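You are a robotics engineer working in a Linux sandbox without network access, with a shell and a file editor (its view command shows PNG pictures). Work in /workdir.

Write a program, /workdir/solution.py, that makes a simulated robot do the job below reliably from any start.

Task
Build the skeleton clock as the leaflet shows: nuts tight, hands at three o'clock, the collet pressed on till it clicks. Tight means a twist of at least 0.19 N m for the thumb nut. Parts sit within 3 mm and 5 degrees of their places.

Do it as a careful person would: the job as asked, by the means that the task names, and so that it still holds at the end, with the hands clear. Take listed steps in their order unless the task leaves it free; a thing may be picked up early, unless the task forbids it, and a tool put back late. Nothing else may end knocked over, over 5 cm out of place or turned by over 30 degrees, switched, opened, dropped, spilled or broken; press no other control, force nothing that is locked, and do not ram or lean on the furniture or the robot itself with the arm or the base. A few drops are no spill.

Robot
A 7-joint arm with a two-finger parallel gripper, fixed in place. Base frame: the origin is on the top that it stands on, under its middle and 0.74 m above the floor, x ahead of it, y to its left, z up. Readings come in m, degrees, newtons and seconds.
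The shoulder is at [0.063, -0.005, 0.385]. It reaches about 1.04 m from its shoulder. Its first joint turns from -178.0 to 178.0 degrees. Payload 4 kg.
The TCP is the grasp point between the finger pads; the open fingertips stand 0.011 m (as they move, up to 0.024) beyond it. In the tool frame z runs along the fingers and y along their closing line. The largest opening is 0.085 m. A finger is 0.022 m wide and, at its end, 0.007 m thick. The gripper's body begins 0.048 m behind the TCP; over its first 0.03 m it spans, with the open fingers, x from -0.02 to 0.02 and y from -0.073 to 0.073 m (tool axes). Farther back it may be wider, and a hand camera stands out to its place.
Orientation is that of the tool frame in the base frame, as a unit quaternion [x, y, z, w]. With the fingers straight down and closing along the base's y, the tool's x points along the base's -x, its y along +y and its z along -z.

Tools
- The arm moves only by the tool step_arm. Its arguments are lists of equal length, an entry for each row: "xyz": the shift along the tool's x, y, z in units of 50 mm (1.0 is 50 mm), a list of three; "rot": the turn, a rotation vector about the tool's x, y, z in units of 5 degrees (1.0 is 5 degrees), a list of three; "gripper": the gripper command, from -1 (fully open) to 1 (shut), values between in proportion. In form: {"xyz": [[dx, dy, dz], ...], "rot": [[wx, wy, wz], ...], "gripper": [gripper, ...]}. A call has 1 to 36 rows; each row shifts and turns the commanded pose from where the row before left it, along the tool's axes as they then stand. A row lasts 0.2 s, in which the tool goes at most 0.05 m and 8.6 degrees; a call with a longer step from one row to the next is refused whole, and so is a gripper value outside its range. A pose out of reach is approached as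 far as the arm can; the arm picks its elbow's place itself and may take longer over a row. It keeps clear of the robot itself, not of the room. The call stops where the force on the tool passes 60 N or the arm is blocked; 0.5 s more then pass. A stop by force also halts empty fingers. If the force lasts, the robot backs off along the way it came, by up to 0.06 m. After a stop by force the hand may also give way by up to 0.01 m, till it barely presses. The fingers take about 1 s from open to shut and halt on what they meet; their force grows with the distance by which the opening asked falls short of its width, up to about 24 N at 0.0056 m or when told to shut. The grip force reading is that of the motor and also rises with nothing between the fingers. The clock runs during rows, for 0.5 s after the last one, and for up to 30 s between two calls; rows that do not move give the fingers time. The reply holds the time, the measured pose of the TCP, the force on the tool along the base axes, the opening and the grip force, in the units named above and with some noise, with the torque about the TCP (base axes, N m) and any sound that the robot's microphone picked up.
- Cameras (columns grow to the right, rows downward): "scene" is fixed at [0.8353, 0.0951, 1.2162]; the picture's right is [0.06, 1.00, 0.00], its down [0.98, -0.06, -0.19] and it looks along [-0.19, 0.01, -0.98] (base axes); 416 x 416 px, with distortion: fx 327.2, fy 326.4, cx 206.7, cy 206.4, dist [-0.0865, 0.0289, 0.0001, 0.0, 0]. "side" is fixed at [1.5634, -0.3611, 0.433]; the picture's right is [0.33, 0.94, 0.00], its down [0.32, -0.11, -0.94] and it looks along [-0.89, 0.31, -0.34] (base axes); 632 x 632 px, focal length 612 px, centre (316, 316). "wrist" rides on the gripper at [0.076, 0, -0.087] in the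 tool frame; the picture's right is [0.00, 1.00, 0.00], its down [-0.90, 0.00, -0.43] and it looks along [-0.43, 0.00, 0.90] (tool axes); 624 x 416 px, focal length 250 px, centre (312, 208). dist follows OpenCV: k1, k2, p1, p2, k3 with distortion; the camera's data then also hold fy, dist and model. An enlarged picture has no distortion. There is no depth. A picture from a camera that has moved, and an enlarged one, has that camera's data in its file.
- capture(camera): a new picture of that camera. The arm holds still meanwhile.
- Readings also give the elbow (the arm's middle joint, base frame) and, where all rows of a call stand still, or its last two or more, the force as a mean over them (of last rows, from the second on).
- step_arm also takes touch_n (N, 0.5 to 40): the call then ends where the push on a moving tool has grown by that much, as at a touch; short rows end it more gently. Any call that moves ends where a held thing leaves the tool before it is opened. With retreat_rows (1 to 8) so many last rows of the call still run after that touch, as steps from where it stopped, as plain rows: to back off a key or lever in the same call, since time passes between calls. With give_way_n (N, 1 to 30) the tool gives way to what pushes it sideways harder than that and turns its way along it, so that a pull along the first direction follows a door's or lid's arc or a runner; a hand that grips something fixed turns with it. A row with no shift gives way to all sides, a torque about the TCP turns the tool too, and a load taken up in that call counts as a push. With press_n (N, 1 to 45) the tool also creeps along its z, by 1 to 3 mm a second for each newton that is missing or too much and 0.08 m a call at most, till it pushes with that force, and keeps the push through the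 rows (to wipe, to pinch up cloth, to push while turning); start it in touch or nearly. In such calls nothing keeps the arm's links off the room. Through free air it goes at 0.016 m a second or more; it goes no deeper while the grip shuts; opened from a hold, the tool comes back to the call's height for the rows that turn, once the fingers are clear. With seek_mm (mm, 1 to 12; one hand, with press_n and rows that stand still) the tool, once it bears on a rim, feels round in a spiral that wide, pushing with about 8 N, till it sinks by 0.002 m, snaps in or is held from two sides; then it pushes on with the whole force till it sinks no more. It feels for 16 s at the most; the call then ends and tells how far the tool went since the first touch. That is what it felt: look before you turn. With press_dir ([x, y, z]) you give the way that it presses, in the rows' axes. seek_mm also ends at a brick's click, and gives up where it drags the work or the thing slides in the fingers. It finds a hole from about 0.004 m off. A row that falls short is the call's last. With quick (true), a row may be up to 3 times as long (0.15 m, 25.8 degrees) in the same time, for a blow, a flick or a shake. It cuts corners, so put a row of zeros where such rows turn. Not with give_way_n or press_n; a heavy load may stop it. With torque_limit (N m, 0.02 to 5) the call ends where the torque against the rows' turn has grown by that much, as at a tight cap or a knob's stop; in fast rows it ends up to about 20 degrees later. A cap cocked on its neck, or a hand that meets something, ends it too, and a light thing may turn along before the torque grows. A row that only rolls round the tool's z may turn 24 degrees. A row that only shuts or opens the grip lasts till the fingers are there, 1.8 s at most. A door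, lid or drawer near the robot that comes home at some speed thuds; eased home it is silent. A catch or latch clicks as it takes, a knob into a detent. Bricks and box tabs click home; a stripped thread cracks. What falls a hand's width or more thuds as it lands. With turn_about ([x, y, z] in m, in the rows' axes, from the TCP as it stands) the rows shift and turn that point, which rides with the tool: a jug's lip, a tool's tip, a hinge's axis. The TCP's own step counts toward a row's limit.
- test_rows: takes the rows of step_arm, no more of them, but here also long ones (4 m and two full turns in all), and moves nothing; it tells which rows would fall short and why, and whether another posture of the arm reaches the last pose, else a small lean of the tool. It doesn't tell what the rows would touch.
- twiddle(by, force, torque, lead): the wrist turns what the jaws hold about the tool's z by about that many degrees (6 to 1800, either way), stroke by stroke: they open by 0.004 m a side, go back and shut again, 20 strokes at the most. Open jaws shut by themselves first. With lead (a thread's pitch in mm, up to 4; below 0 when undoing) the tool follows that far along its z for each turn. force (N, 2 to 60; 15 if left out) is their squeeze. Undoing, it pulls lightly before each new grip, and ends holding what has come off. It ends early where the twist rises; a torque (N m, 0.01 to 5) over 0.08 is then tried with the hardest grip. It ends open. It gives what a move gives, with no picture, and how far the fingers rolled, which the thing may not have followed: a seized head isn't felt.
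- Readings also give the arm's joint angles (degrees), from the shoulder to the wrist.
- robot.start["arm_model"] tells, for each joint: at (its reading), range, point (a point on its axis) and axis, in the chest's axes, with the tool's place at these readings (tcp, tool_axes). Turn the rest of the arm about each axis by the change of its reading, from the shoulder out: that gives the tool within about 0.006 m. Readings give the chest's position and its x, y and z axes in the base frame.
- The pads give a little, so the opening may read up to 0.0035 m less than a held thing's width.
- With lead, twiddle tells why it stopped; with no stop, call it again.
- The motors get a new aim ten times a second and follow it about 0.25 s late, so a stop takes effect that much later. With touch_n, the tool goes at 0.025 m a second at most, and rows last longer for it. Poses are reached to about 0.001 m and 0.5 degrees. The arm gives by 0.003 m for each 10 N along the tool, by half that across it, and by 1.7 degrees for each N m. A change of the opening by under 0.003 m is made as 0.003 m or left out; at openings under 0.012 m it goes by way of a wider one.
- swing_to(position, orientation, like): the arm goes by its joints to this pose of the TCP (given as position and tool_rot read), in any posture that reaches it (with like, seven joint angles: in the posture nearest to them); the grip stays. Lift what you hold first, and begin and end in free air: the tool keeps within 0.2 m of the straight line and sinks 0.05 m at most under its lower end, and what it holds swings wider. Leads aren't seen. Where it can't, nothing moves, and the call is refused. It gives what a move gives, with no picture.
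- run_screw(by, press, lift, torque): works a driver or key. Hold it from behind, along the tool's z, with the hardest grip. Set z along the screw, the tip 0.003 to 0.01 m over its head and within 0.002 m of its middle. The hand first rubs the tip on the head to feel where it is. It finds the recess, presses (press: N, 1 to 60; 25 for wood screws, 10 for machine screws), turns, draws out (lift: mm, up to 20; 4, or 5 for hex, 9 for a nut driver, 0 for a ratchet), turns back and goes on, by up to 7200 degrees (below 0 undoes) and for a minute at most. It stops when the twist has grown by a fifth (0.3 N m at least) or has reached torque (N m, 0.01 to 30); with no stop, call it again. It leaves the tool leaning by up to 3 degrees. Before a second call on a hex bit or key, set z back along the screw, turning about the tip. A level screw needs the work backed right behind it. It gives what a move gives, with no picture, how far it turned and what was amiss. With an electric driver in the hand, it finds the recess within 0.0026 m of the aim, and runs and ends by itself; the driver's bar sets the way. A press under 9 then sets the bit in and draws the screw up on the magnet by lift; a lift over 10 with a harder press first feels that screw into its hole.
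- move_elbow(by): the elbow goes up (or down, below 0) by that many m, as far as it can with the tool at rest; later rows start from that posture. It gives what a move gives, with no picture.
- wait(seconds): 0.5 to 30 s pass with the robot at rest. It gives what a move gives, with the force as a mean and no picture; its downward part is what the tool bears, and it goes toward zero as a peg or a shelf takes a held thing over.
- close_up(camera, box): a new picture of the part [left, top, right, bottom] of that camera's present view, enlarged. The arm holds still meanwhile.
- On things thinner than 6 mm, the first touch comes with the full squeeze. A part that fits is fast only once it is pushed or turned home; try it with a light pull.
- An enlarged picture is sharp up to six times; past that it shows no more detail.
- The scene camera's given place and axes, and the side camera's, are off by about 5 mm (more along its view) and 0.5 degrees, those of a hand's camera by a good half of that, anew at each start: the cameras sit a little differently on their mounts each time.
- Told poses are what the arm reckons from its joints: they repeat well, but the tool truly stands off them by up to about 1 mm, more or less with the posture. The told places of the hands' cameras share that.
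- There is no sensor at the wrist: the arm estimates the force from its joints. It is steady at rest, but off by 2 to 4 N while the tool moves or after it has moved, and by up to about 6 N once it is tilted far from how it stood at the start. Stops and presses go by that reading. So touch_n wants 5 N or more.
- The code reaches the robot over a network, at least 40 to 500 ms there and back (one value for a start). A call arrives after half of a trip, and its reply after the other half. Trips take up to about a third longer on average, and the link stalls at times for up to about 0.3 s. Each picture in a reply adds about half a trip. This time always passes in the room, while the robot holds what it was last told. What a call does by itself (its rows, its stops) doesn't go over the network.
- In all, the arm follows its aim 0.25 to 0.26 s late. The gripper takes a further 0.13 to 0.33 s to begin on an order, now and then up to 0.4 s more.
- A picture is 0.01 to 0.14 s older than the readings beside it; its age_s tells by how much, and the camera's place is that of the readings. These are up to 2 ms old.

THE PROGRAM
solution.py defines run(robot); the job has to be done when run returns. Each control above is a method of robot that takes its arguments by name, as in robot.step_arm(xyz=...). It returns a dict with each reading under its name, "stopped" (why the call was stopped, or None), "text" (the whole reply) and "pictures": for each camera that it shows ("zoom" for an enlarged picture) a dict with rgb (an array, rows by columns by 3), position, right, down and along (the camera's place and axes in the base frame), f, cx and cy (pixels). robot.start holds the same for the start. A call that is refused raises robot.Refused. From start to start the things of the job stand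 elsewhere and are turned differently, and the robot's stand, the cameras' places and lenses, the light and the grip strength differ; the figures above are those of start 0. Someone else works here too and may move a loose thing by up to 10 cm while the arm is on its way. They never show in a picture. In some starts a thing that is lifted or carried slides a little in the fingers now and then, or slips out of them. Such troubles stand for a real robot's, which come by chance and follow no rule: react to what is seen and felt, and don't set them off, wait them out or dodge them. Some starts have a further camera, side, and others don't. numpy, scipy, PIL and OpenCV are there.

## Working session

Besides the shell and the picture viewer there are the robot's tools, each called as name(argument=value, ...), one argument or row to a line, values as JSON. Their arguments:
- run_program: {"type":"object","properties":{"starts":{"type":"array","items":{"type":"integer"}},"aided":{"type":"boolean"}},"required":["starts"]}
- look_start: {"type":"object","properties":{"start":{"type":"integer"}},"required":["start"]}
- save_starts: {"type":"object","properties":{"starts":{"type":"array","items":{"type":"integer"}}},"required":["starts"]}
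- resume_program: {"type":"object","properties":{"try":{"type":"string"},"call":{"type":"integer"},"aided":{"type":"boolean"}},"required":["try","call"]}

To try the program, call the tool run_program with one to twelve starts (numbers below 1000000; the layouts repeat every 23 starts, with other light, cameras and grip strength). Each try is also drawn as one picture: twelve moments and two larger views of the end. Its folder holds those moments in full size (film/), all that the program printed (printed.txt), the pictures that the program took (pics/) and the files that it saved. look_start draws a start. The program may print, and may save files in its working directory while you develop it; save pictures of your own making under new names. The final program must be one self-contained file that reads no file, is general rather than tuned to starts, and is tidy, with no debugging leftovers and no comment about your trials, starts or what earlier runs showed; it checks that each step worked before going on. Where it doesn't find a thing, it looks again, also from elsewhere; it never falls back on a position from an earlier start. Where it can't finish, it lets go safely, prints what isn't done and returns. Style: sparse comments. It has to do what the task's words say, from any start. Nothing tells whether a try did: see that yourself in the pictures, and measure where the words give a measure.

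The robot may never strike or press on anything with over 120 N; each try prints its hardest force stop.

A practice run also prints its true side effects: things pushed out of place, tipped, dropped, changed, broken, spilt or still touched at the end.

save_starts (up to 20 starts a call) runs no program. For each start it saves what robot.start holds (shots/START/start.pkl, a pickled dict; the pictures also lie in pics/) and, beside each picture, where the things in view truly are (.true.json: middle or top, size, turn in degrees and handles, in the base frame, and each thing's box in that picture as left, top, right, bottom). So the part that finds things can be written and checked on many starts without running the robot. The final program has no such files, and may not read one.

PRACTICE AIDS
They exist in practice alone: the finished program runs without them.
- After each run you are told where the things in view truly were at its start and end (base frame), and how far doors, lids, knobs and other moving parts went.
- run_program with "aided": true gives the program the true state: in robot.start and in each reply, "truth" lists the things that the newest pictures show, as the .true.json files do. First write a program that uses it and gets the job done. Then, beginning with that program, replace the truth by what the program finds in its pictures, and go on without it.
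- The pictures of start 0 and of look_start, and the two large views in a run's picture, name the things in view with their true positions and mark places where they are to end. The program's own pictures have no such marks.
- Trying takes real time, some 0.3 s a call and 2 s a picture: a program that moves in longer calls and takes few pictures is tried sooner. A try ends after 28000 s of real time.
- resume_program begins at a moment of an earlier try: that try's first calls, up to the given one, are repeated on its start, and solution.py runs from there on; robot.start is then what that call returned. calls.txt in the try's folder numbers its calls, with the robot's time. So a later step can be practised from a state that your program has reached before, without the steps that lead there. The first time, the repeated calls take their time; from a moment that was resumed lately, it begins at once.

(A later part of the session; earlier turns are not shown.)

```bash
cd /workdir; cat src/c_arm.py src/d_plan.py
```

```text
# ---------------------------------------------------------------- the arm

SHOULDER, UPPER_ARM, FOREARM, HAND = np.array([60.0, 0, 385]), 421.0, 314.0, 310.0
FOLDED, STRETCHED = 254.0, 723.0
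MOUNT = frame(np.array([[0, 1, 0], [-0.9028, 0, -0.43], [-0.43, 0, 0.9028]]).T, (76.2, 0, -86.5))
OPEN, PAD = 85.0, 11.0


class Setback(Exception):
    """A step did not work out; the job takes it up again."""


class Missing(Exception):
    """A part is nowhere to be seen."""


def tool_at(point, heading, tilt, roll=0.0):
    """The camera's side faces heading; the fingers lean that way by tilt and across it by roll."""
    return at(*point) @ rz(heading) @ rx(180 + roll) @ ry(tilt)


def azimuth(point):
    return bearing(point[:2] - SHOULDER[:2])


def polar(T):
    """A tool pose as azimuth, radius, height, heading from the azimuth, tilt and roll."""
    tilt, roll = np.degrees([np.arctan2(T[2, 0], -T[2, 2]), np.arcsin(np.clip(-T[2, 1], -1, 1))])
    heading = wrap(bearing(T[:2, 1]) + 90 - azimuth(T[:, 3]))
    return np.array([azimuth(T[:, 3]), flat(T[:3, 3] - SHOULDER), T[2, 3], heading, tilt, roll])


def from_polar(turn, radius, height, heading=0.0, tilt=0.0, roll=0.0):
    return tool_at(carry(at(*SHOULDER[:2]) @ rz(turn), (radius, 0, height)), turn + heading, tilt, roll)


def wrist_of(T):
    return T[:3, 3] - HAND * T[:3, 2] - SHOULDER


def within_reach(T):
    """The pose, lowered or pushed outward as far as the arm's span demands."""
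    wrist = wrist_of(T)
    sink = min(0, np.sqrt(max(STRETCHED ** 2 - flat(wrist) ** 2, 0)) - wrist[2])
    push = max(0, np.sqrt(max(FOLDED ** 2 - wrist[2] ** 2, 0)) / flat(wrist) - 1)
    return at(*push * wrist[:2], sink) @ T


def reachable(T):
    wrist = wrist_of(T)
    span = norm(wrist)
    if not FOLDED < span < STRETCHED or abs(bearing(wrist)) > 85 or abs(polar(T)[3]) > 155:
        return False
    droop = np.arccos((FOREARM ** 2 + span ** 2 - UPPER_ARM ** 2) / (2 * FOREARM * span))
    slope = np.arcsin(wrist[2] / span) - droop
    forearm = np.r_[np.cos(slope) * wrist[:2] / norm(wrist[:2]), np.sin(slope)]
    return forearm @ T[:3, 2] > np.cos(np.radians(108))


def fingertip(width):
    """How far the fingertips stand beyond the TCP."""
    return 11 + np.sqrt(57.15 ** 2 - (width / 2 - 5.35) ** 2) - 43.4


def hand_boxes(narrow, wide):
    """The room that the hand takes at openings from narrow to wide: corners in (x, |y|, z)."""
    a, b, tip = narrow / 2, wide / 2, fingertip(narrow)
    links = np.linspace((b + 32, tip - 37), (max(b + 32, 68), tip - 78), 4)
    return np.array([
        [(-PAD, a, tip - 38), (PAD, b + 8, tip)],
        [(-PAD, a, tip - 38), (PAD, b + 14, tip - 11)],
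        [(-20, a, -63), (20, b + 14, tip - 37)],
        *[[(-14, a, -98), (14, y, z)] for y, z in links],
        [(-38, 0, -140), (38, 43, -63)],
        [(-64, 0, -125), (98, 20, -72)],
        [(0, 0, -172), (80, 48, -138)],
        [(-48, 0, -360), (48, 48, -140)]])


@lru_cache(maxsize=None)
def finger_shape(width):
    s = Shape(1.0, None)
    for (x0, y0, z0), (x1, y1, z1) in hand_boxes(width, width)[:-3]:
        for a, b in ((y0, y1), (-y1, -y0)):
            s.block(np.array([(x0, a), (x1, a), (x1, b), (x0, b)]), z0, z1)
    return s


def gaps(boxes, points):
    """The distance of each point, given in the tool's frame, from the nearest box."""
    q = np.c_[points[:, 0], np.abs(points[:, 1]), points[:, 2]][:, None]
    return norm(np.maximum(np.maximum(boxes[:, 0] - q, q - boxes[:, 1]), 0), axis=2).min(1)


def lowest(boxes, T):
    up = T[2, :3]
    return T[2, 3] + (np.minimum(boxes[:, 0] * up, boxes[:, 1] * up)[:, ::2].sum(1) - abs(up[1]) * boxes[:, 1, 1]).min()


class Arm:
    """The robot, in the frame that its hand camera measures in."""

    def __init__(self, robot):
        self.robot, self.skews, self.seating, self.opening = robot, [], np.eye(4), OPEN
        self.note(robot.start)

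    def note(self, reply):
        self.reply = reply
        skew = np.median(self.skews[-9:], axis=0) if self.skews else 0
        self.T = frame(Rotation.from_quat(reply['tool_rot']).as_matrix(), 1000 * np.array(reply['position']) + skew)
        self.aim, self.width, self.push = self.T, 1000 * reply['grip_width'], reply['ft_force'][2]
        return reply

    def rows(self, poses, step=45.0, turn=8.0, rest=0):
        shifts, turns, T = [], [], self.aim
        for goal in poses:
            shift, spin = goal[:3, 3] - T[:3, 3], rotvec(inv(T) @ goal)
            n = int(max(norm(shift) / step, norm(spin) / turn)) + 1
            for _ in range(n):
                shifts.append((shift @ T[:3, :3] / n / 50).tolist())
                turns.append((spin / n / 5).tolist())
                T = at(*shift / n) @ T @ rotor(spin / n)
        return shifts + [[0.0] * 3] * rest, turns + [[0.0] * 3] * rest

    def move(self, *poses, step=45.0, turn=8.0, rest=0, **guard):
        """Goes through the poses in straight lines; gives the reason if it was stopped."""
        shifts, turns = self.rows(poses, step, turn, rest)
        for i in range(0, len(shifts), 36):
            grip = [1 - 2 * self.opening / OPEN] * len(shifts[i:i + 36])
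            self.note(self.robot.step_arm(xyz=shifts[i:i + 36], rot=turns[i:i + 36], gripper=grip, **guard))
            if self.reply['stopped']:
                return self.reply['stopped']
        if max(self.miss(poses[-1])) < 2.5:
            self.aim = midway(self.T, poses[-1])

    def shift(self, x=0.0, y=0.0, z=0.0, **how):
        return self.move(at(x, y, z) @ self.aim, **how)

    def miss(self, goal):
        return norm(goal[:3, 3] - self.T[:3, 3]), norm(rotvec(inv(self.T) @ goal))

    def settle(self, goal, within=0.5):
        for _ in range(3):
            distance, angle = self.miss(goal)
            if distance < within and angle < 0.35:
                break
            self.move(goal, step=15, rest=2)

    def lower(self, depth, step=4.0):
        """Goes down till it bears on something; tells whether it does."""
        goal, idle = self.aim[2, 3] - depth, self.push
        for _ in range(4):
            height = self.T[2, 3]
            if not self.shift(z=goal - self.aim[2, 3], step=step, rest=2, touch_n=8):
                break
            if self.push > idle + 4 or self.T[2, 3] > height - 0.7:
                return True
        return self.push > idle + 2.5

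    def straighten(self):
        """Raises the elbow where it has drifted aside."""
        if abs(self.reply['joint angles'][2]) > 30:
            self.note(self.robot.move_elbow(by=0.2))

    @property
    def flipped(self):
        return abs(self.reply['joint angles'][4]) > 100

    def unwind(self, T):
        """Takes up the arm's usual posture at a pose in free air."""
        self.note(self.robot.move_elbow(by=0.2))
        if max(self.miss(T)) > 5 or np.abs(self.reply['joint angles'])[[2, 4, 6]].max() > 45:
            usual = [float(azimuth(T[:, 3])), 35, 0, 60, 0, 85, 0]
            self.note(self.robot.swing_to(position=(T[:3, 3] / 1000).tolist(), like=usual,
                                          orientation=Rotation.from_matrix(T[:3, :3]).as_quat().tolist()))

    def seek(self):
        """Feels round for a pin's way into the held thing."""
        self.shift(rest=3, press_n=8, seek_mm=4, press_dir=(-self.T[2, :3]).tolist())

    def press(self, force):
        """Pushes along the fingers; tells whether something clicked."""
        self.shift(rest=8, press_n=force)
        return any(sound in str(self.reply.get('heard')) for sound in ('click', 'snap'))

    def twiddle(self, angle, torque):
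        """Screws a nut on; tells whether the twist rose to that torque."""
        self.note(self.robot.twiddle(by=angle, force=15, torque=torque, lead=1.0))
        self.opening = self.width
        return 'torque asked' in (self.reply['stopped'] or '')

    def grip(self, opening):
        self.opening = opening
        self.shift()

    def look(self, point=None, half=None):
        """A picture from the hand, enlarged to show about half mm around point."""
        box = np.array([0, 0, 624, 416])
        if point is not None:
            view = Picture(np.zeros((1, 1, 3)), 250, (312, 208), self.T @ MOUNT)
            size = np.clip(half * view.f / max(view.depth(point), 30), 42, 208) * np.array([1.5, 1])
            middle = np.clip(view.project(point), size, box[2:] - size)
            box = np.round(np.r_[middle - size, middle + size])
        picture = Picture.taken(self.robot.close_up(camera='wrist', box=[int(v) for v in box])['pictures']['zoom'])
        self.T = picture.T @ inv(MOUNT)
        self.skews.append(self.T[:3, 3] - 1000 * np.array(self.reply['position']))
        picture.T = picture.T @ self.seating
        picture.blockers = [(finger_shape(round(self.width)), self.T)]
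        return picture

    def overview(self):
        tiles = []
        for u, v in 136 * np.indices((3, 3)).reshape(2, -1).T:
            reply = self.robot.close_up(camera='scene', box=[int(u), int(v), int(u) + 144, int(v) + 144])
            tiles.append(Picture.taken(reply['pictures']['zoom']))
        return stitched(tiles)


# ---------------------------------------------------------------- planning

# A place to pinch: its middle, its width, how far the fingers may pass it, the normal of its faces if flat.
Hold = namedtuple('Hold', 'point width depth normal', defaults=[None])
HUB = Hold((0, 0, 40), 12, 10)
BOSS = [Hold((0, 0, 6.3), 14, 4.5), Hold((0, 0, 8.3), 14, 3), Hold((0, 0, 5), 10, 4.5, UP)]
HOLDS = {
    'pillar': [Hold((0, 0, 36), 15.8, 14), Hold((0, 0, 42), 15.8, 7), Hold((0, 0, 24), 48, 6, UP)],
    'nut': [Hold((0, 0, 7), 24.8, 4.5), Hold((0, 0, 5.9), 11.7, 7, UP)],
    'collet': [Hold((0, 0, 6), 13.8, 4.5), Hold((0, 0, 6.1), 12.2, 4.5, UP)],
    'barrel': [HUB, Hold((0, 0, 15.3), 71.4, 7)], 'copper gear': [HUB, Hold((0, 0, 22), 61.4, 7)],
    'brass gear': [HUB, Hold((0, 0, 27), 51.4, 7)], 'escape gear': [HUB, Hold((0, 0, 32), 43, 7)],
    'anchor': [HUB, Hold((0, 0, 16), 12, 10)], 'bell': [Hold((0, 0, 24.5), 14, 3), Hold((0, 0, 4), 51.4, 3)],
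    'hour hand': BOSS, 'minute hand': BOSS, 'plate': [Hold((0, -22, 2), 12, 4.5, (1, 0, 0))],
    'ring': [Hold((0, -22.7, 8.5), 6, 4.5, (1, 0, 0)), *[Hold((x, 0, 8.5), 6, 4.5, (0, 1, 0)) for x in (-23, 23)]],
}
PLAY = 7.0
DEPTHS = [(11, 14), (11, 10), (11, 7), (11, 4.5), (8, 6), (8, 4.5), (11, 3), (6, 4.5), (8, 3), (5, 3), (4, 2), (11, 0.5)]
MOST_TILT = {'nut': 3, 'plate': 27, 'ring': 27}


@lru_cache(maxsize=None)
def bulk(name):
    shape = SHAPES[name]
    _, first = np.unique(np.floor(shape.cloud[:, :3] / (1.6 * shape.pitch)), axis=0, return_index=True)
    return shape.cloud[first, :3]


def stand_points():
    plate = np.mgrid[0:134:7, -128:223:7, 68:101:16].reshape(3, -1).T
    column = [circle(30) * 55 + (60, 0, z) for z in range(100, 440, 15)]
    foot = [circle(100) * 125 + (0, 0, z) for z in range(0, 68, 10)]
    return np.concatenate([plate, *column, *foot])


class Thing:
    def __init__(self, name, T, doubt=5.0):
        self.name, self.shape, self.T, self.doubt = name, SHAPES[name], T, doubt
        self.fitted, self.moved, self.trouble = False, False, 0

    @property
    def middle(self):
        return carry(self.T, self.shape.middle)

    @property
    def points(self):
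        return carry(self.T, bulk(self.name))

    def obstacle(self, snug):
        """Its points, and the margin to keep from them; in a snug place the leaflet's edges may be brushed."""
        if self.name == 'tray':
            return self.points - 2.5 * UP, 2.0
        if self.name == 'leaflet' and snug:
            return self.middle + 0.96 * (self.points - self.middle), 0.0
        return self.points, 0.0 if snug else self.doubt + 4 * (self.name == 'leaflet')


def clearance(places, thing):
    return flat(places[:, None] - thing.points[::3]).min(1)


class Room:
    """What the hand has to keep clear of."""
    STAND = stand_points()

    def __init__(self, things=(), bumps=(), snug=False):
        self.parts = [(self.STAND, 4.0)] + [(bump, 1.0) for bump in bumps] + [t.obstacle(snug) for t in things]
        self.balls = np.array([(*p.mean(0), norm(p - p.mean(0), axis=1).max() + margin) for p, margin in self.parts])

    def crowding(self, T, boxes, least=0.7, easy=8.0):
        """A cost for nearness to things, infinite where the hand comes nearer than least."""
        back, cost = inv(T), 0.0
        low, high = boxes[:, 0].min(0), boxes[:, 1].max(0)
        low[1] = -high[1]
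        for i in np.nonzero(gaps(boxes, carry(back, self.balls[:, :3])) < self.balls[:, 3] + easy)[0]:
            points, margin = carry(back, self.parts[i][0]), self.parts[i][1]
            points = points[((points > low - easy - margin) & (points < high + easy + margin)).all(1)]
            gap = gaps(boxes, points).min(initial=1e3) - margin
            if gap < least:
                return np.inf
            cost += max(0, easy - gap) ** 2 / 8
        return cost

    def clear(self, T, boxes, least):
        return self.crowding(T, boxes, least, least) < np.inf

    def in_sight(self, eye, point):
        ray = eye - point
        for points, _ in self.parts:
            along = (points - point) @ ray / (ray @ ray)
            if ((norm(points - point - np.outer(along, ray), axis=1) < 14) & (along > 0.25) & (along < 1)).any():
                return False
        return True

    def route(self, start, goal, boxes):
        """Poses from start to goal: up, across at the lowest height that is clear, and down."""
        def column(end, height):
            """Where to go up or down, so as to miss the stand's overhang."""
            for out in (0, 15, 30, 50, 80):
                foot = end + (0, out, 0, 0, 0, 0)
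                if all(stand.clear(from_polar(*foot[:2], z, *foot[3:]), boxes, 0.5) for z in np.linspace(end[2], height, 6)):
                    return foot
            return end

        stand, ends = Room(), (polar(start), polar(goal))
        least = 75 if flat(goal[:, 3] - start[:, 3]) > 160 else 18
        for height in max(start[2, 3], goal[2, 3]) + np.array([0, 20, 45, 75, 110, 150, 200, 260]):
            a, b = (column(end, height) for end in ends)
            change = np.abs(b - a) * (np.radians(max(a[1], b[1])), 1, 0, 5, 5, 5)
            n = int(max(norm(change[:2]), norm(change[3:])) / 38) + 1
            across = [within_reach(from_polar(*c[:2], height, *c[3:])) for c in np.linspace(a, b, n + 1)]
            if all(lowest(boxes, T) > least and self.clear(T, boxes, 10) for T in across[1:-1]):
                if all(self.clear(T, boxes, 0.5) for T in (across[0], across[-1])):
                    break
        way_out, way_in = ([from_polar(*foot)] if foot[1] > end[1] else [] for foot, end in zip((a, b), ends))
        return way_out + across + way_in + [goal]


def squared(held, hold):
    """The pose in the tool that a thing takes once the fingers have shut on it."""
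    axis = held[:3, :3] @ (UP if hold.normal is None else hold.normal)
    aligned = axis * ((1, 0, 1) if hold.normal is None else (0, 1, 0))
    point = carry(held, hold.point)
    turn = Rotation.align_vectors([aligned], [axis])[0].as_matrix()
    return frame(turn, point * (1, 0, 1)) @ at(*-point) @ held


class Grasp:
    """A tool pose at a thing, with the thing's pose in the tool and where it is to go."""

    def __init__(self, thing, hold, tool):
        self.thing, self.hold, self.tool, self.held = thing, hold, tool, inv(tool) @ thing.T
        span = hold.width + 2 * hold.depth * np.tan(np.radians(norm(rotvec(squared(self.held, hold) @ inv(self.held)))))
        self.opening = float(np.clip(span + PLAY, 14, OPEN))
        self.boxes = hand_boxes(min(span + 2.2, OPEN), self.opening + 1)
        self.origin, self.tries, self.doubted = thing.T, 0, False
        self.cost = self.goal = self.aside = None

    def retreat(self, gap):
        """The way back along the fingers till their tips are that far short of the thing."""
        points = carry(self.held, bulk(self.thing.name))
        return at(z=points[np.abs(points[:, 0]) < 25, 2].min() - gap - fingertip(self.hold.width))


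def awkwardness(T):
    heading, tilt, roll = polar(T)[3:]
    crouch = max(0, 400 - norm(wrist_of(T))) * max(0, tilt) / 1500
    return (heading / 50) ** 2 + (1 + abs(heading) / 90) * abs(tilt) / 8 + abs(roll) + crouch


def pinch(thing, hold, floor, heading, tilt, roll):
    """The deepest grasp from that direction that is clear of the thing's other pieces and of the floor."""
    for across, depth in DEPTHS:
        if depth <= hold.depth and (across == PAD or tilt):
            offset = at((PAD - across) * np.sign(tilt), 0, depth - fingertip(hold.width))
            grasp = Grasp(thing, hold, tool_at(carry(thing.T, hold.point), heading, tilt, roll) @ offset)
            if not reachable(grasp.tool):
                break
            if lowest(grasp.boxes, grasp.tool) > floor + 1.4:
                if gaps(grasp.boxes, carry(grasp.held, bulk(thing.name))).min() > 0.5:
                    grasp.cost = 0.5 * (PAD - across) + 6 * (1 - depth / hold.depth)
                    grasp.held = squared(grasp.held, hold)
                    return grasp


def headings(thing, hold, roll):
    """The headings from which the hold can be pinched with that roll."""
    if hold.normal is not None:
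        normal = thing.T[:3, :3] @ hold.normal
        return [bearing(normal) + a for a in (-90, 90) if abs(normal[2]) < 0.5 and abs(roll) < 10]
    if 12 < lean(thing.T) < 168:
        return [bearing(thing.T[:2, 2]) + a for a in (0, 180) if abs(roll) < 10]
    tippable = thing.name == 'pillar' and thing.points[:, 2].min() < 4 and abs(roll) > 10
    return [azimuth(thing.middle) + a for a in range(-150, 151, 15) if tippable or not roll]


def grasps(thing, room, tilt, roll):
    floor = min(thing.points[:, 2].min(), TRAY_TOP + 1) if thing.name == 'plate' else thing.points[:, 2].min()
    for rank, hold in enumerate(HOLDS[thing.name]):
        if rank and lean(thing.T) < 12 and thing.name not in ('ring', 'pillar'):
            break
        for heading in headings(thing, hold, roll):
            grasp = pinch(thing, hold, floor, heading, tilt, roll)
            if grasp and reachable(at(z=22) @ grasp.tool):
                grasp.cost += 3 * rank + awkwardness(grasp.tool) + room.crowding(grasp.tool, grasp.boxes)
                passing = at(z=22) @ grasp.tool, at(z=50) @ grasp.tool, grasp.tool @ grasp.retreat(25)
                if grasp.cost < np.inf and all(room.clear(T, grasp.boxes, 0.7) for T in passing):
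                    yield grasp


def seats(pose, grasp):
    """The poses that will do for the held thing at its seat."""
    return [pose @ rz(a) for a in range(0, 360, 360 if grasp.thing.shape.period == 360 else 15)]


def rests(spots, slant, grasp):
    """Poses in which the held thing rests on one of the spots, leaning by slant, or else as it lay."""
    across, poses = grasp.held[1, :3] * (1, 1, 0), []
    if slant is None:
        attitudes = [frame(grasp.origin[:3, :3])]
    else:
        attitudes = [rotor(a * across / norm(across)) for a in {slant, -slant} if norm(across) > 0.5]
    for T in attitudes:
        T = rz(-90 - bearing((T @ inv(grasp.held))[:2, 1])) @ T @ at(*-grasp.thing.shape.middle)
        T = at(z=-carry(T, bulk(grasp.thing.name))[:, 2].min()) @ T
        if (T @ inv(grasp.held))[2, 2] < -0.4:
            poses += [at(*spot) @ rz(azimuth(spot) + a) @ T for spot in spots for a in range(-90, 91, 30)]
    return poses


def best_goal(grasp, goals, room, most_tilt):
    """The cost and the pose of the handiest of these goals for the held thing."""
    best, back = (np.inf, None), inv(grasp.held)
    for cost, i in sorted((awkwardness(goal @ back), i) for i, goal in enumerate(goals)):
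        T = goals[i] @ back
        if cost > best[0] or 180 - lean(T) > most_tilt:
            break
        floor = carry(goals[i], bulk(grasp.thing.name))[:, 2].min() - 10 * (grasp.thing.name == 'plate')
        if reachable(T) and reachable(at(z=70) @ T) and lowest(grasp.boxes, T) > floor + 0.7:
            best = min(best, (cost + room.crowding(T, grasp.boxes), goals[i]), key=itemgetter(0))
    return best


def plan(thing, poses, ways, room, now):
    """The handiest grasp for the first of the ways, each (goals, most tilt), that has one."""
    @lru_cache(maxsize=None)
    def options(tilt, roll):
        found = [grasp for T in poses for grasp in grasps(Thing(thing.name, T), room, tilt, roll)]
        for grasp in found:
            grasp.cost += abs(polar(grasp.tool)[3] - polar(now)[3]) / 60
        return sorted(found, key=lambda grasp: grasp.cost)[:None if thing.shape.period == 360 else 4 * len(poses)]

    slants = product(range(-50, 66, 5), (0, -5, 5, -9, 9, -22, 22, -29, 29))
    slants = sorted((abs(tilt) / (4 if lean(thing.T) < 12 else 8) + abs(roll), tilt, roll) for tilt, roll in slants)
    for aside, (goals, most_tilt) in enumerate(ways):
        least, best = np.inf, None
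        for bound, tilt, roll in slants:
            for grasp in options(tilt, roll) if bound < least else ():
                if grasp.cost < least:
                    cost, grasp.goal = best_goal(grasp, goals(grasp), room, most_tilt)
                    if grasp.cost + cost < least:
                        least, best = grasp.cost + cost, grasp
        if best:
            thing.T, best.thing, best.aside, best.cost = best.origin, thing, bool(aside), least
            return best
```

```bash
cd /workdir; cat src/e_bench.py
```

```text
# ---------------------------------------------------------------- finding things

# A step of the leaflet: the part, its seat on the slate, and the top of the pins that it goes over.
Step = namedtuple('Step', 'name seat top')
STEPS = [
    *[Step('pillar', at(*spot, SLATE_TOP), 79) for spot in STUDS],
    Step('barrel', at(*BARREL, SLATE_TOP), 77),
    Step('copper gear', at(*CENTRE, SLATE_TOP), 108),
    Step('brass gear', at(*THIRD, SLATE_TOP), 71),
    Step('escape gear', at(*ESCAPE, SLATE_TOP), 71),
    Step('anchor', at(*ANCHOR, SLATE_TOP + 1), 71),
    Step('plate', at(z=PLATE_TOP - 4), 108),
    Step('bell', at(*POST, 36), 68),
    *[Step('nut', at(*spot, PLATE_TOP), 79) for spot in STUDS],
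    Step('ring', at(z=PLATE_TOP + 0.5), 108),
    Step('hour hand', at(z=78.8) @ rz(-90), 108),
    Step('minute hand', at(z=88.5), 108),
    Step('collet', at(z=99.8), 108),
]
KIT = Counter([step.name for step in STEPS] + ['slate', 'leaflet', 'tray', 'tray'])
LOOKALIKES = [('pillar', 'nut', 'collet'), ('barrel', 'copper gear', 'brass gear'),
              ('anchor', 'hour hand', 'minute hand'), ('escape gear', 'bell'), ('plate',), ('ring',)]
TINTED, SMALL = sum(LOOKALIKES[:3], ()), sum(LOOKALIKES[:4], ())


def parallax(point, A, B):
    a, b = A[:3, 3] - point, B[:3, 3] - point
    return np.degrees(np.arctan2(norm(np.cross(a, b)), a @ b))


class Bench:
    """Keeps track of what lies where, and moves the hand among it."""

    def __init__(self, robot):
        self.arm, self.things, self.bumps, self.mirages, self.hints = Arm(robot), [], [], [], []
        self.slate = self.grasp = self.drift = self.spots = None
        self.surveys = 0

    def room(self, without=None, snug=False):
        return Room([t for t in self.things if t is not without], self.bumps, snug)

    def named(self, name):
        return [t for t in self.things if t.name == name and not t.fitted]

    @property
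    def missing(self):
        return list((KIT - Counter(t.name for t in self.things)).elements())

    def support(self, point):
        for thing, low, high, top in ([(self.slate, (-75, -99), (75, 150), SLATE_TOP)] * bool(self.slate) +
                                      [(tray, (-137, -160), (137, 160), TRAY_TOP) for tray in self.named('tray')]):
            place = carry(inv(thing.T), point)[:2]
            if (place > low).all() and (place < high).all():
                return top
        return 0.0

    def boxes(self):
        boxes = hand_boxes(0, max(self.arm.width, self.arm.opening))
        if self.grasp:
            points = carry(self.grasp.held, bulk(self.grasp.thing.name))
            points[:, 1] = np.abs(points[:, 1])
            boxes = np.r_[boxes, [[points.min(0) * (1, 0, 1), points.max(0)]]]
        return boxes

    def check_grip(self):
        if self.grasp and self.arm.width < 2:
            thing, place, self.grasp = self.grasp.thing, self.arm.T[:3, 3], None
            thing.T, thing.doubt = at(*place[:2], self.support(place)) @ at(*-thing.shape.middle * (1, 1, 0)), 15.0
            self.arm.opening = 40
            raise Setback(f'the {thing.name} slipped out')

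    def head_for(self, goal):
        arm = self.arm
        arm.straighten()
        route = self.room(self.grasp and self.grasp.thing).route(arm.aim, goal, self.boxes())
        stopped = arm.move(*route, step=40, rest=3)
        self.check_grip()
        return not stopped and max(arm.miss(goal)) < 3.5

    def travel(self, goal):
        if self.arm.flipped or not self.head_for(goal):
            aloft = from_polar(np.clip(azimuth(self.arm.T[:, 3]), -50, 50), 540, 380)
            self.head_for(aloft)
            if self.arm.T[2, 3] > 300:
                self.arm.unwind(aloft)
            if not self.head_for(goal):
                raise Setback('the arm did not get there')

    def look(self, point=None, half=None):
        picture = self.arm.look(point, half)
        if self.grasp:
            self.grasp.thing.T = self.arm.T @ self.grasp.held
        near = self.arm.T[:3, 3] if point is None else point
        picture.blockers += [(t.shape, t.T) for t in self.things if t.doubt <= 1 and t.name not in ('tray', 'leaflet')
                             and norm(t.middle - near) < t.shape.radius + 90]
        return picture

    def view(self, point, half, distance=100, unlike=None):
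        """A picture of what lies around point, from another direction than that of the camera unlike."""
        def cost(T):
            return awkwardness(T) + self.arm.miss(T)[1] / 40 + self.arm.miss(T)[0] / 200 + norm(T[:3, 3] - point) / 15

        self.arm.opening = self.arm.opening if self.grasp else 60
        room, boxes = self.room(self.grasp and self.grasp.thing), self.boxes()
        poses = [tool_at(point, azimuth(point) + heading, tilt) @ at(-15, side, -distance - more)
                 for heading in range(-90, 91, 30) for tilt in (-15, 0, 15, 30, 45)
                 for side in (-85, 85) for more in (0, 40, 90, 150)]
        for T in sorted(poses, key=cost):
            if unlike is None or parallax(point, T @ MOUNT, unlike) > 28:
                if reachable(T) and lowest(boxes, T) > 40 and room.clear(T, boxes, 10):
                    if room.in_sight((T @ MOUNT)[:3, 3], point):
                        self.travel(T)
                        return self.look(point, half)
        raise Setback('no place to look from')

    # -- from afar

    def gather(self, picture, names, centre, radius, surplus, fallen=False):
        """Looks for those things of the named kinds that are not accounted for."""
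        missing = [name for name in self.missing if name in names]
        cells = (busy_cells if fallen else grid_cells)(picture, missing, centre, radius)
        for _, name, T in discover(picture, missing, cells, surplus, fallen):
            thing = Thing(name, T)
            height = self.support(thing.middle) if name in HOLDS else 0
            height = PLATE_REST if name == 'plate' and height == TRAY_TOP else height
            height += thing.middle[2] - thing.points[:, 2].min()
            thing.T = at(*picture.meet(picture.project(thing.middle), height) - thing.middle) @ T
            self.things.append(thing)

    def gather_rest(self, picture, names, centre, radius):
        """Looks for plain steel and for what has fallen over, wherever the hand is not in the way."""
        from_hand = picture.depth(self.arm.T[:3, 3]) < 200
        for low, high in hand_boxes(0, self.arm.width)[:-3] if from_hand else self.boxes():
            for side in (-1, 1):
                corners = np.array(list(product(*zip(low - 4, high + 4)))) * (1, side, 1)
                picture.claim_hull(carry(self.arm.T, corners))
        self.gather(picture, names, centre, radius, -0.1, fallen=True)

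    def survey(self):
        """Takes stock with the fixed camera, the arm drawn back."""
        self.travel(from_polar((np.clip(azimuth(self.arm.T[:, 3]), -40, 40), -55, 55)[self.surveys % 3], 240, 450))
        self.surveys += 1
        picture = self.arm.overview()
        if self.drift is not None:
            picture.T = self.drift @ picture.T
        for thing in list(self.things):
            settled = thing.fitted or thing.name == 'peg' or thing is self.slate and thing.doubt < 5
            if not settled and not (self.grasp and thing is self.grasp.thing):
                score, T = search(picture, thing.shape, [thing.T], 25)[0]
                if score < 0.8 * plain(thing.name) or flat(T[:, 3] - thing.T[:, 3]) > 12:
                    self.things.remove(thing)
        self.claim(picture, [t for t in self.things if t.name in ('leaflet', 'slate')])
        self.gather(picture, ['slate', 'leaflet'], (450, 0), 700, 0.05)
        if self.slate not in self.things:
            self.adopt_slate(picture)
        table, within = table_mask(picture, self.slate.T)
        picture.blank(~within)
        bare, middle = picture.copy(), self.slate.middle
        bare.blank(picture.claimed)
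        self.claim(bare, self.named('tray'))
        self.gather(bare, ['tray'], middle, 500, 0)
        parts = [t for t in self.things + self.mirages if t.name in HOLDS]
        self.claim(picture, parts)
        self.gather(picture, ['plate', 'ring'], middle, 650, 0.1)
        self.gather(picture, TINTED, middle, 700, 0.05)
        picture.claim_hull(Room.STAND)
        self.gather_rest(picture, SMALL, middle, 700)
        self.hints = [spot for spot, _ in busy_spots(picture, middle, 700)]
        self.chart(picture, table)

    def adopt_slate(self, picture):
        if not self.named('slate'):
            self.things += [self.slate] * bool(self.slate)
            raise Setback('the slate is not in view')
        found = self.named('slate')[0]
        found.T = register([picture], found.shape, found.T, None)[0]
        if self.slate:
            self.move_clock(found.T @ inv(self.slate.T))
        self.slate = found

    @staticmethod
    def claim(picture, things):
        for thing in things:
            picture.claim(thing.shape, thing.T)

    def chart(self, picture, table):
        """Notes places to put things down, each with the radius that is free around it."""
        grid = np.array([from_polar(a, r, 0)[:3, 3] for r in range(300, 621, 20) for a in np.arange(-120, 121, 1200 / r)])
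        free = picture.value(cv2.distanceTransform(np.uint8(table), cv2.DIST_L2, 3), grid) * picture.depth(grid) / picture.f
        for tray in self.named('tray'):
            inset = ((137, 160) - np.abs(carry(inv(tray.T), grid)[:, :2])).min(1)
            grid[inset > 0, 2], free[inset > 0] = TRAY_TOP, inset[inset > 0]
        for thing in self.things:
            if thing.name != 'tray':
                free = np.minimum(free, clearance(grid, thing) - 25 * (lean(thing.T) > 7))
        free = np.minimum(free, flat(grid[:, None] - Room.STAND[::9]).min(1) - 110)
        self.spots = np.c_[grid, free][free > 12]

    def free_spots(self, thing):
        spots, free = self.spots[:, :3], self.spots[:, 3]
        for other in self.things:
            if other is not thing and other.name != 'tray':
                free = np.minimum(free, clearance(spots, other))
        spare, chosen = free - flat(bulk(thing.name) - thing.shape.middle).max(), []
        for i in np.argsort(flat(spots - thing.middle) / 30 + 2 * spots[:, 2] - np.minimum(spare, 30)):
            if spare[i] > 8 and len(chosen) < 4 and all(norm(spots[i] - spot) > 60 for spot in chosen):
                chosen.append(spots[i])
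        return chosen

    def scan(self, point, name, radius):
        """Looks for a missing part around point with the hand's camera."""
        point = np.r_[point[:2], 0]
        picture = self.view(point, radius + 35, radius + 60)
        self.claim(picture, [t for t in self.things + self.mirages if t.name not in ('slate', 'tray')])
        self.gather_rest(picture, [name], point, radius)

    def looks(self, name):
        """The ways to look for a missing part, the likeliest first."""
        for mirage in [t for t in self.mirages if t.name == name][-1:]:
            yield partial(self.scan, mirage.middle, name, 130)
        for forget in (False, False, True):
            if forget:
                self.mirages.clear()
            yield self.survey
            for spot in sorted(self.hints, key=lambda spot: flat(spot - self.slate.middle)):
                yield partial(self.things.append, Thing(name, at(*spot[:2], self.support(spot)), 10.0))
        for radius, step in ((480, 28), (720, 19), (270, 45)):
            for turn in step * np.array([0, 1, -1, 2, -2]):
                yield partial(self.scan, from_polar(azimuth(self.slate.middle) + turn, radius, 0)[:3, 3], name, 170)

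    def find(self, name, seat):
        """A loose part of that kind, near the seat if there are several, and close pictures of it."""
        looks = self.looks(name)
        for _ in range(50):
            if self.named(name):
                thing = min(self.named(name), key=lambda t: flat(t.middle - seat) * (1 + t.trouble))
                thing.trouble += 1
                try:
                    return thing, self.identify(thing)
                except Setback:
                    if thing.name == name:
                        self.things.remove(thing)
                        self.mirages.append(thing)
            if name in self.missing:
                with suppress(Setback):
                    next(looks, lambda: None)()
        raise Missing(f'no loose {name} is to be found')

    # -- the slate

    @property
    def landmark(self):
        """The piece of the clock that shows best where it stands."""
        return next((t for t in self.things if t.name == 'plate' and t.fitted), self.slate)

    def move_clock(self, shift):
        for thing in self.things:
            if thing.fitted or thing is self.slate:
                thing.T = shift @ thing.T

    def clock_stays(self, picture, T):
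        here, nearby = (search(picture, self.landmark.shape, [T], reach, 0.4)[0][0] for reach in (2, 40))
        return here > 0.4 and nearby < here + 0.15

    def calibrate(self):
        """Measures where the clock stands, and how the camera sits on the hand, from several sides."""
        mark, arm, pictures = self.landmark, self.arm, []
        middle = carry(self.slate.T, (0, 30, 40))
        for heading, tilt, side in ((0, 0, 100), (-65, 0, 0), (0, 14, 0), (65, 0, 0), (0, 0, -100), (0, -12, 0)):
            T = tool_at(middle, azimuth(middle) + heading, tilt) @ at(-35, side, -165)
            while not self.room(self.grasp and self.grasp.thing).clear(T, self.boxes(), 15):
                T = at(z=20) @ T
            if reachable(T):
                self.travel(T)
                pictures.append(self.look(middle, 150))
        mount = freedom((3,) * 3, (0.2,) * 3) if self.drift is None else None
        T, correction = register(pictures, mark.shape, mark.T, mount)
        for picture in pictures:
            picture.T = picture.T @ correction
        if sum(self.clock_stays(picture, T) for picture in pictures) < len(pictures) - 1:
            self.slate.doubt = 5.0
            self.survey()
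            raise Setback('the slate has moved')
        guess = mark.middle
        self.move_clock(T @ inv(mark.T))
        arm.seating, self.slate.doubt = arm.seating @ correction, 0.0
        if self.drift is None:
            self.drift = at(*(mark.middle - guess)[:2])
            self.spots[:, :3] = carry(self.drift, self.spots[:, :3])
            for thing in self.things:
                if thing is not mark:
                    thing.T = self.drift @ thing.T

    # -- from close by

    def refresh(self, picture, thing):
        """Brings the loose things around this one up to date."""
        for other in sorted(self.things, key=lambda t: -t.shape.radius):
            near = norm(other.middle - thing.middle) < other.shape.radius + 70
            if near and other.doubt > 1 and other not in (thing, self.slate):
                coarse = min(1, 2.5 / other.shape.grain)
                T = search(picture, other.shape, [other.T], 12, coarse)[0][1]
                T = fit([picture], other.shape, T, FLAT, other.shape.grain * coarse, 0.5)
                if rate([picture], other.shape, T) > plain(other.name):
                    other.T, other.doubt = T, 1.0

    def identify(self, thing):
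        """Settles from close by what the thing is and how it lies; gives the pictures."""
        def best(options):
            return max(((credit(pictures, name, T) / plain(name) + 0.03 * (name == thing.name), name, T)
                        for name, T in options), key=itemgetter(0))

        spot, reach = np.r_[thing.middle[:2], thing.points[:, 2].min()], 18 + max(thing.doubt, 4)
        thing.doubt, half = max(thing.doubt, 5.0), max(75, thing.shape.radius + 30)
        names = next(group for group in LOOKALIKES if thing.name in group)
        pictures = [self.view(thing.middle, half, 100 + thing.shape.radius / 3)]
        self.refresh(pictures[0], thing)
        floors = {spot[2], 0, PLATE_REST} if thing.name == 'plate' else {spot[2]}
        options = [(name, upright_near(pictures[0], SHAPES[name], (*spot[:2], z), reach)) for name in names for z in floors]
        score, name, T = best(options)
        if (score < 1.3 or lean(thing.T) > 7 or name == 'collet') and name in SMALL:
            if score < 1.3 or name == thing.name:
                options += [(kind, T) for kind in {name, thing.name} for T in fallen_near(pictures[0], SHAPES[kind], spot, reach)]
            score, name, T = best(options)
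            if score > 0.8:
                pictures.append(self.view(carry(T, SHAPES[name].middle), half, unlike=pictures[0].T))
                score, name, T = best([(kind, triangulate(pictures, SHAPES[kind], T)) for kind, T in options])
        if score < 0.95:
            raise Setback(f'the {thing.name} is not where it was')
        thing.T, thing.doubt = T, 1.5
        if name != thing.name:
            self.rename(thing, name)
            raise Setback(f'that is the {name}')
        return pictures

    def rename(self, thing, name):
        """Gives the thing its true name; another that bore it wrongly takes the old one."""
        doubtful = [other for other in self.named(name) if other.doubt > 1]
        if sum(other.name == name for other in self.things) >= KIT[name] and doubtful:
            self.things.remove(doubtful[-1])
            self.things.append(Thing(thing.name, doubtful[-1].T))
        thing.name, thing.shape = name, SHAPES[name]
```

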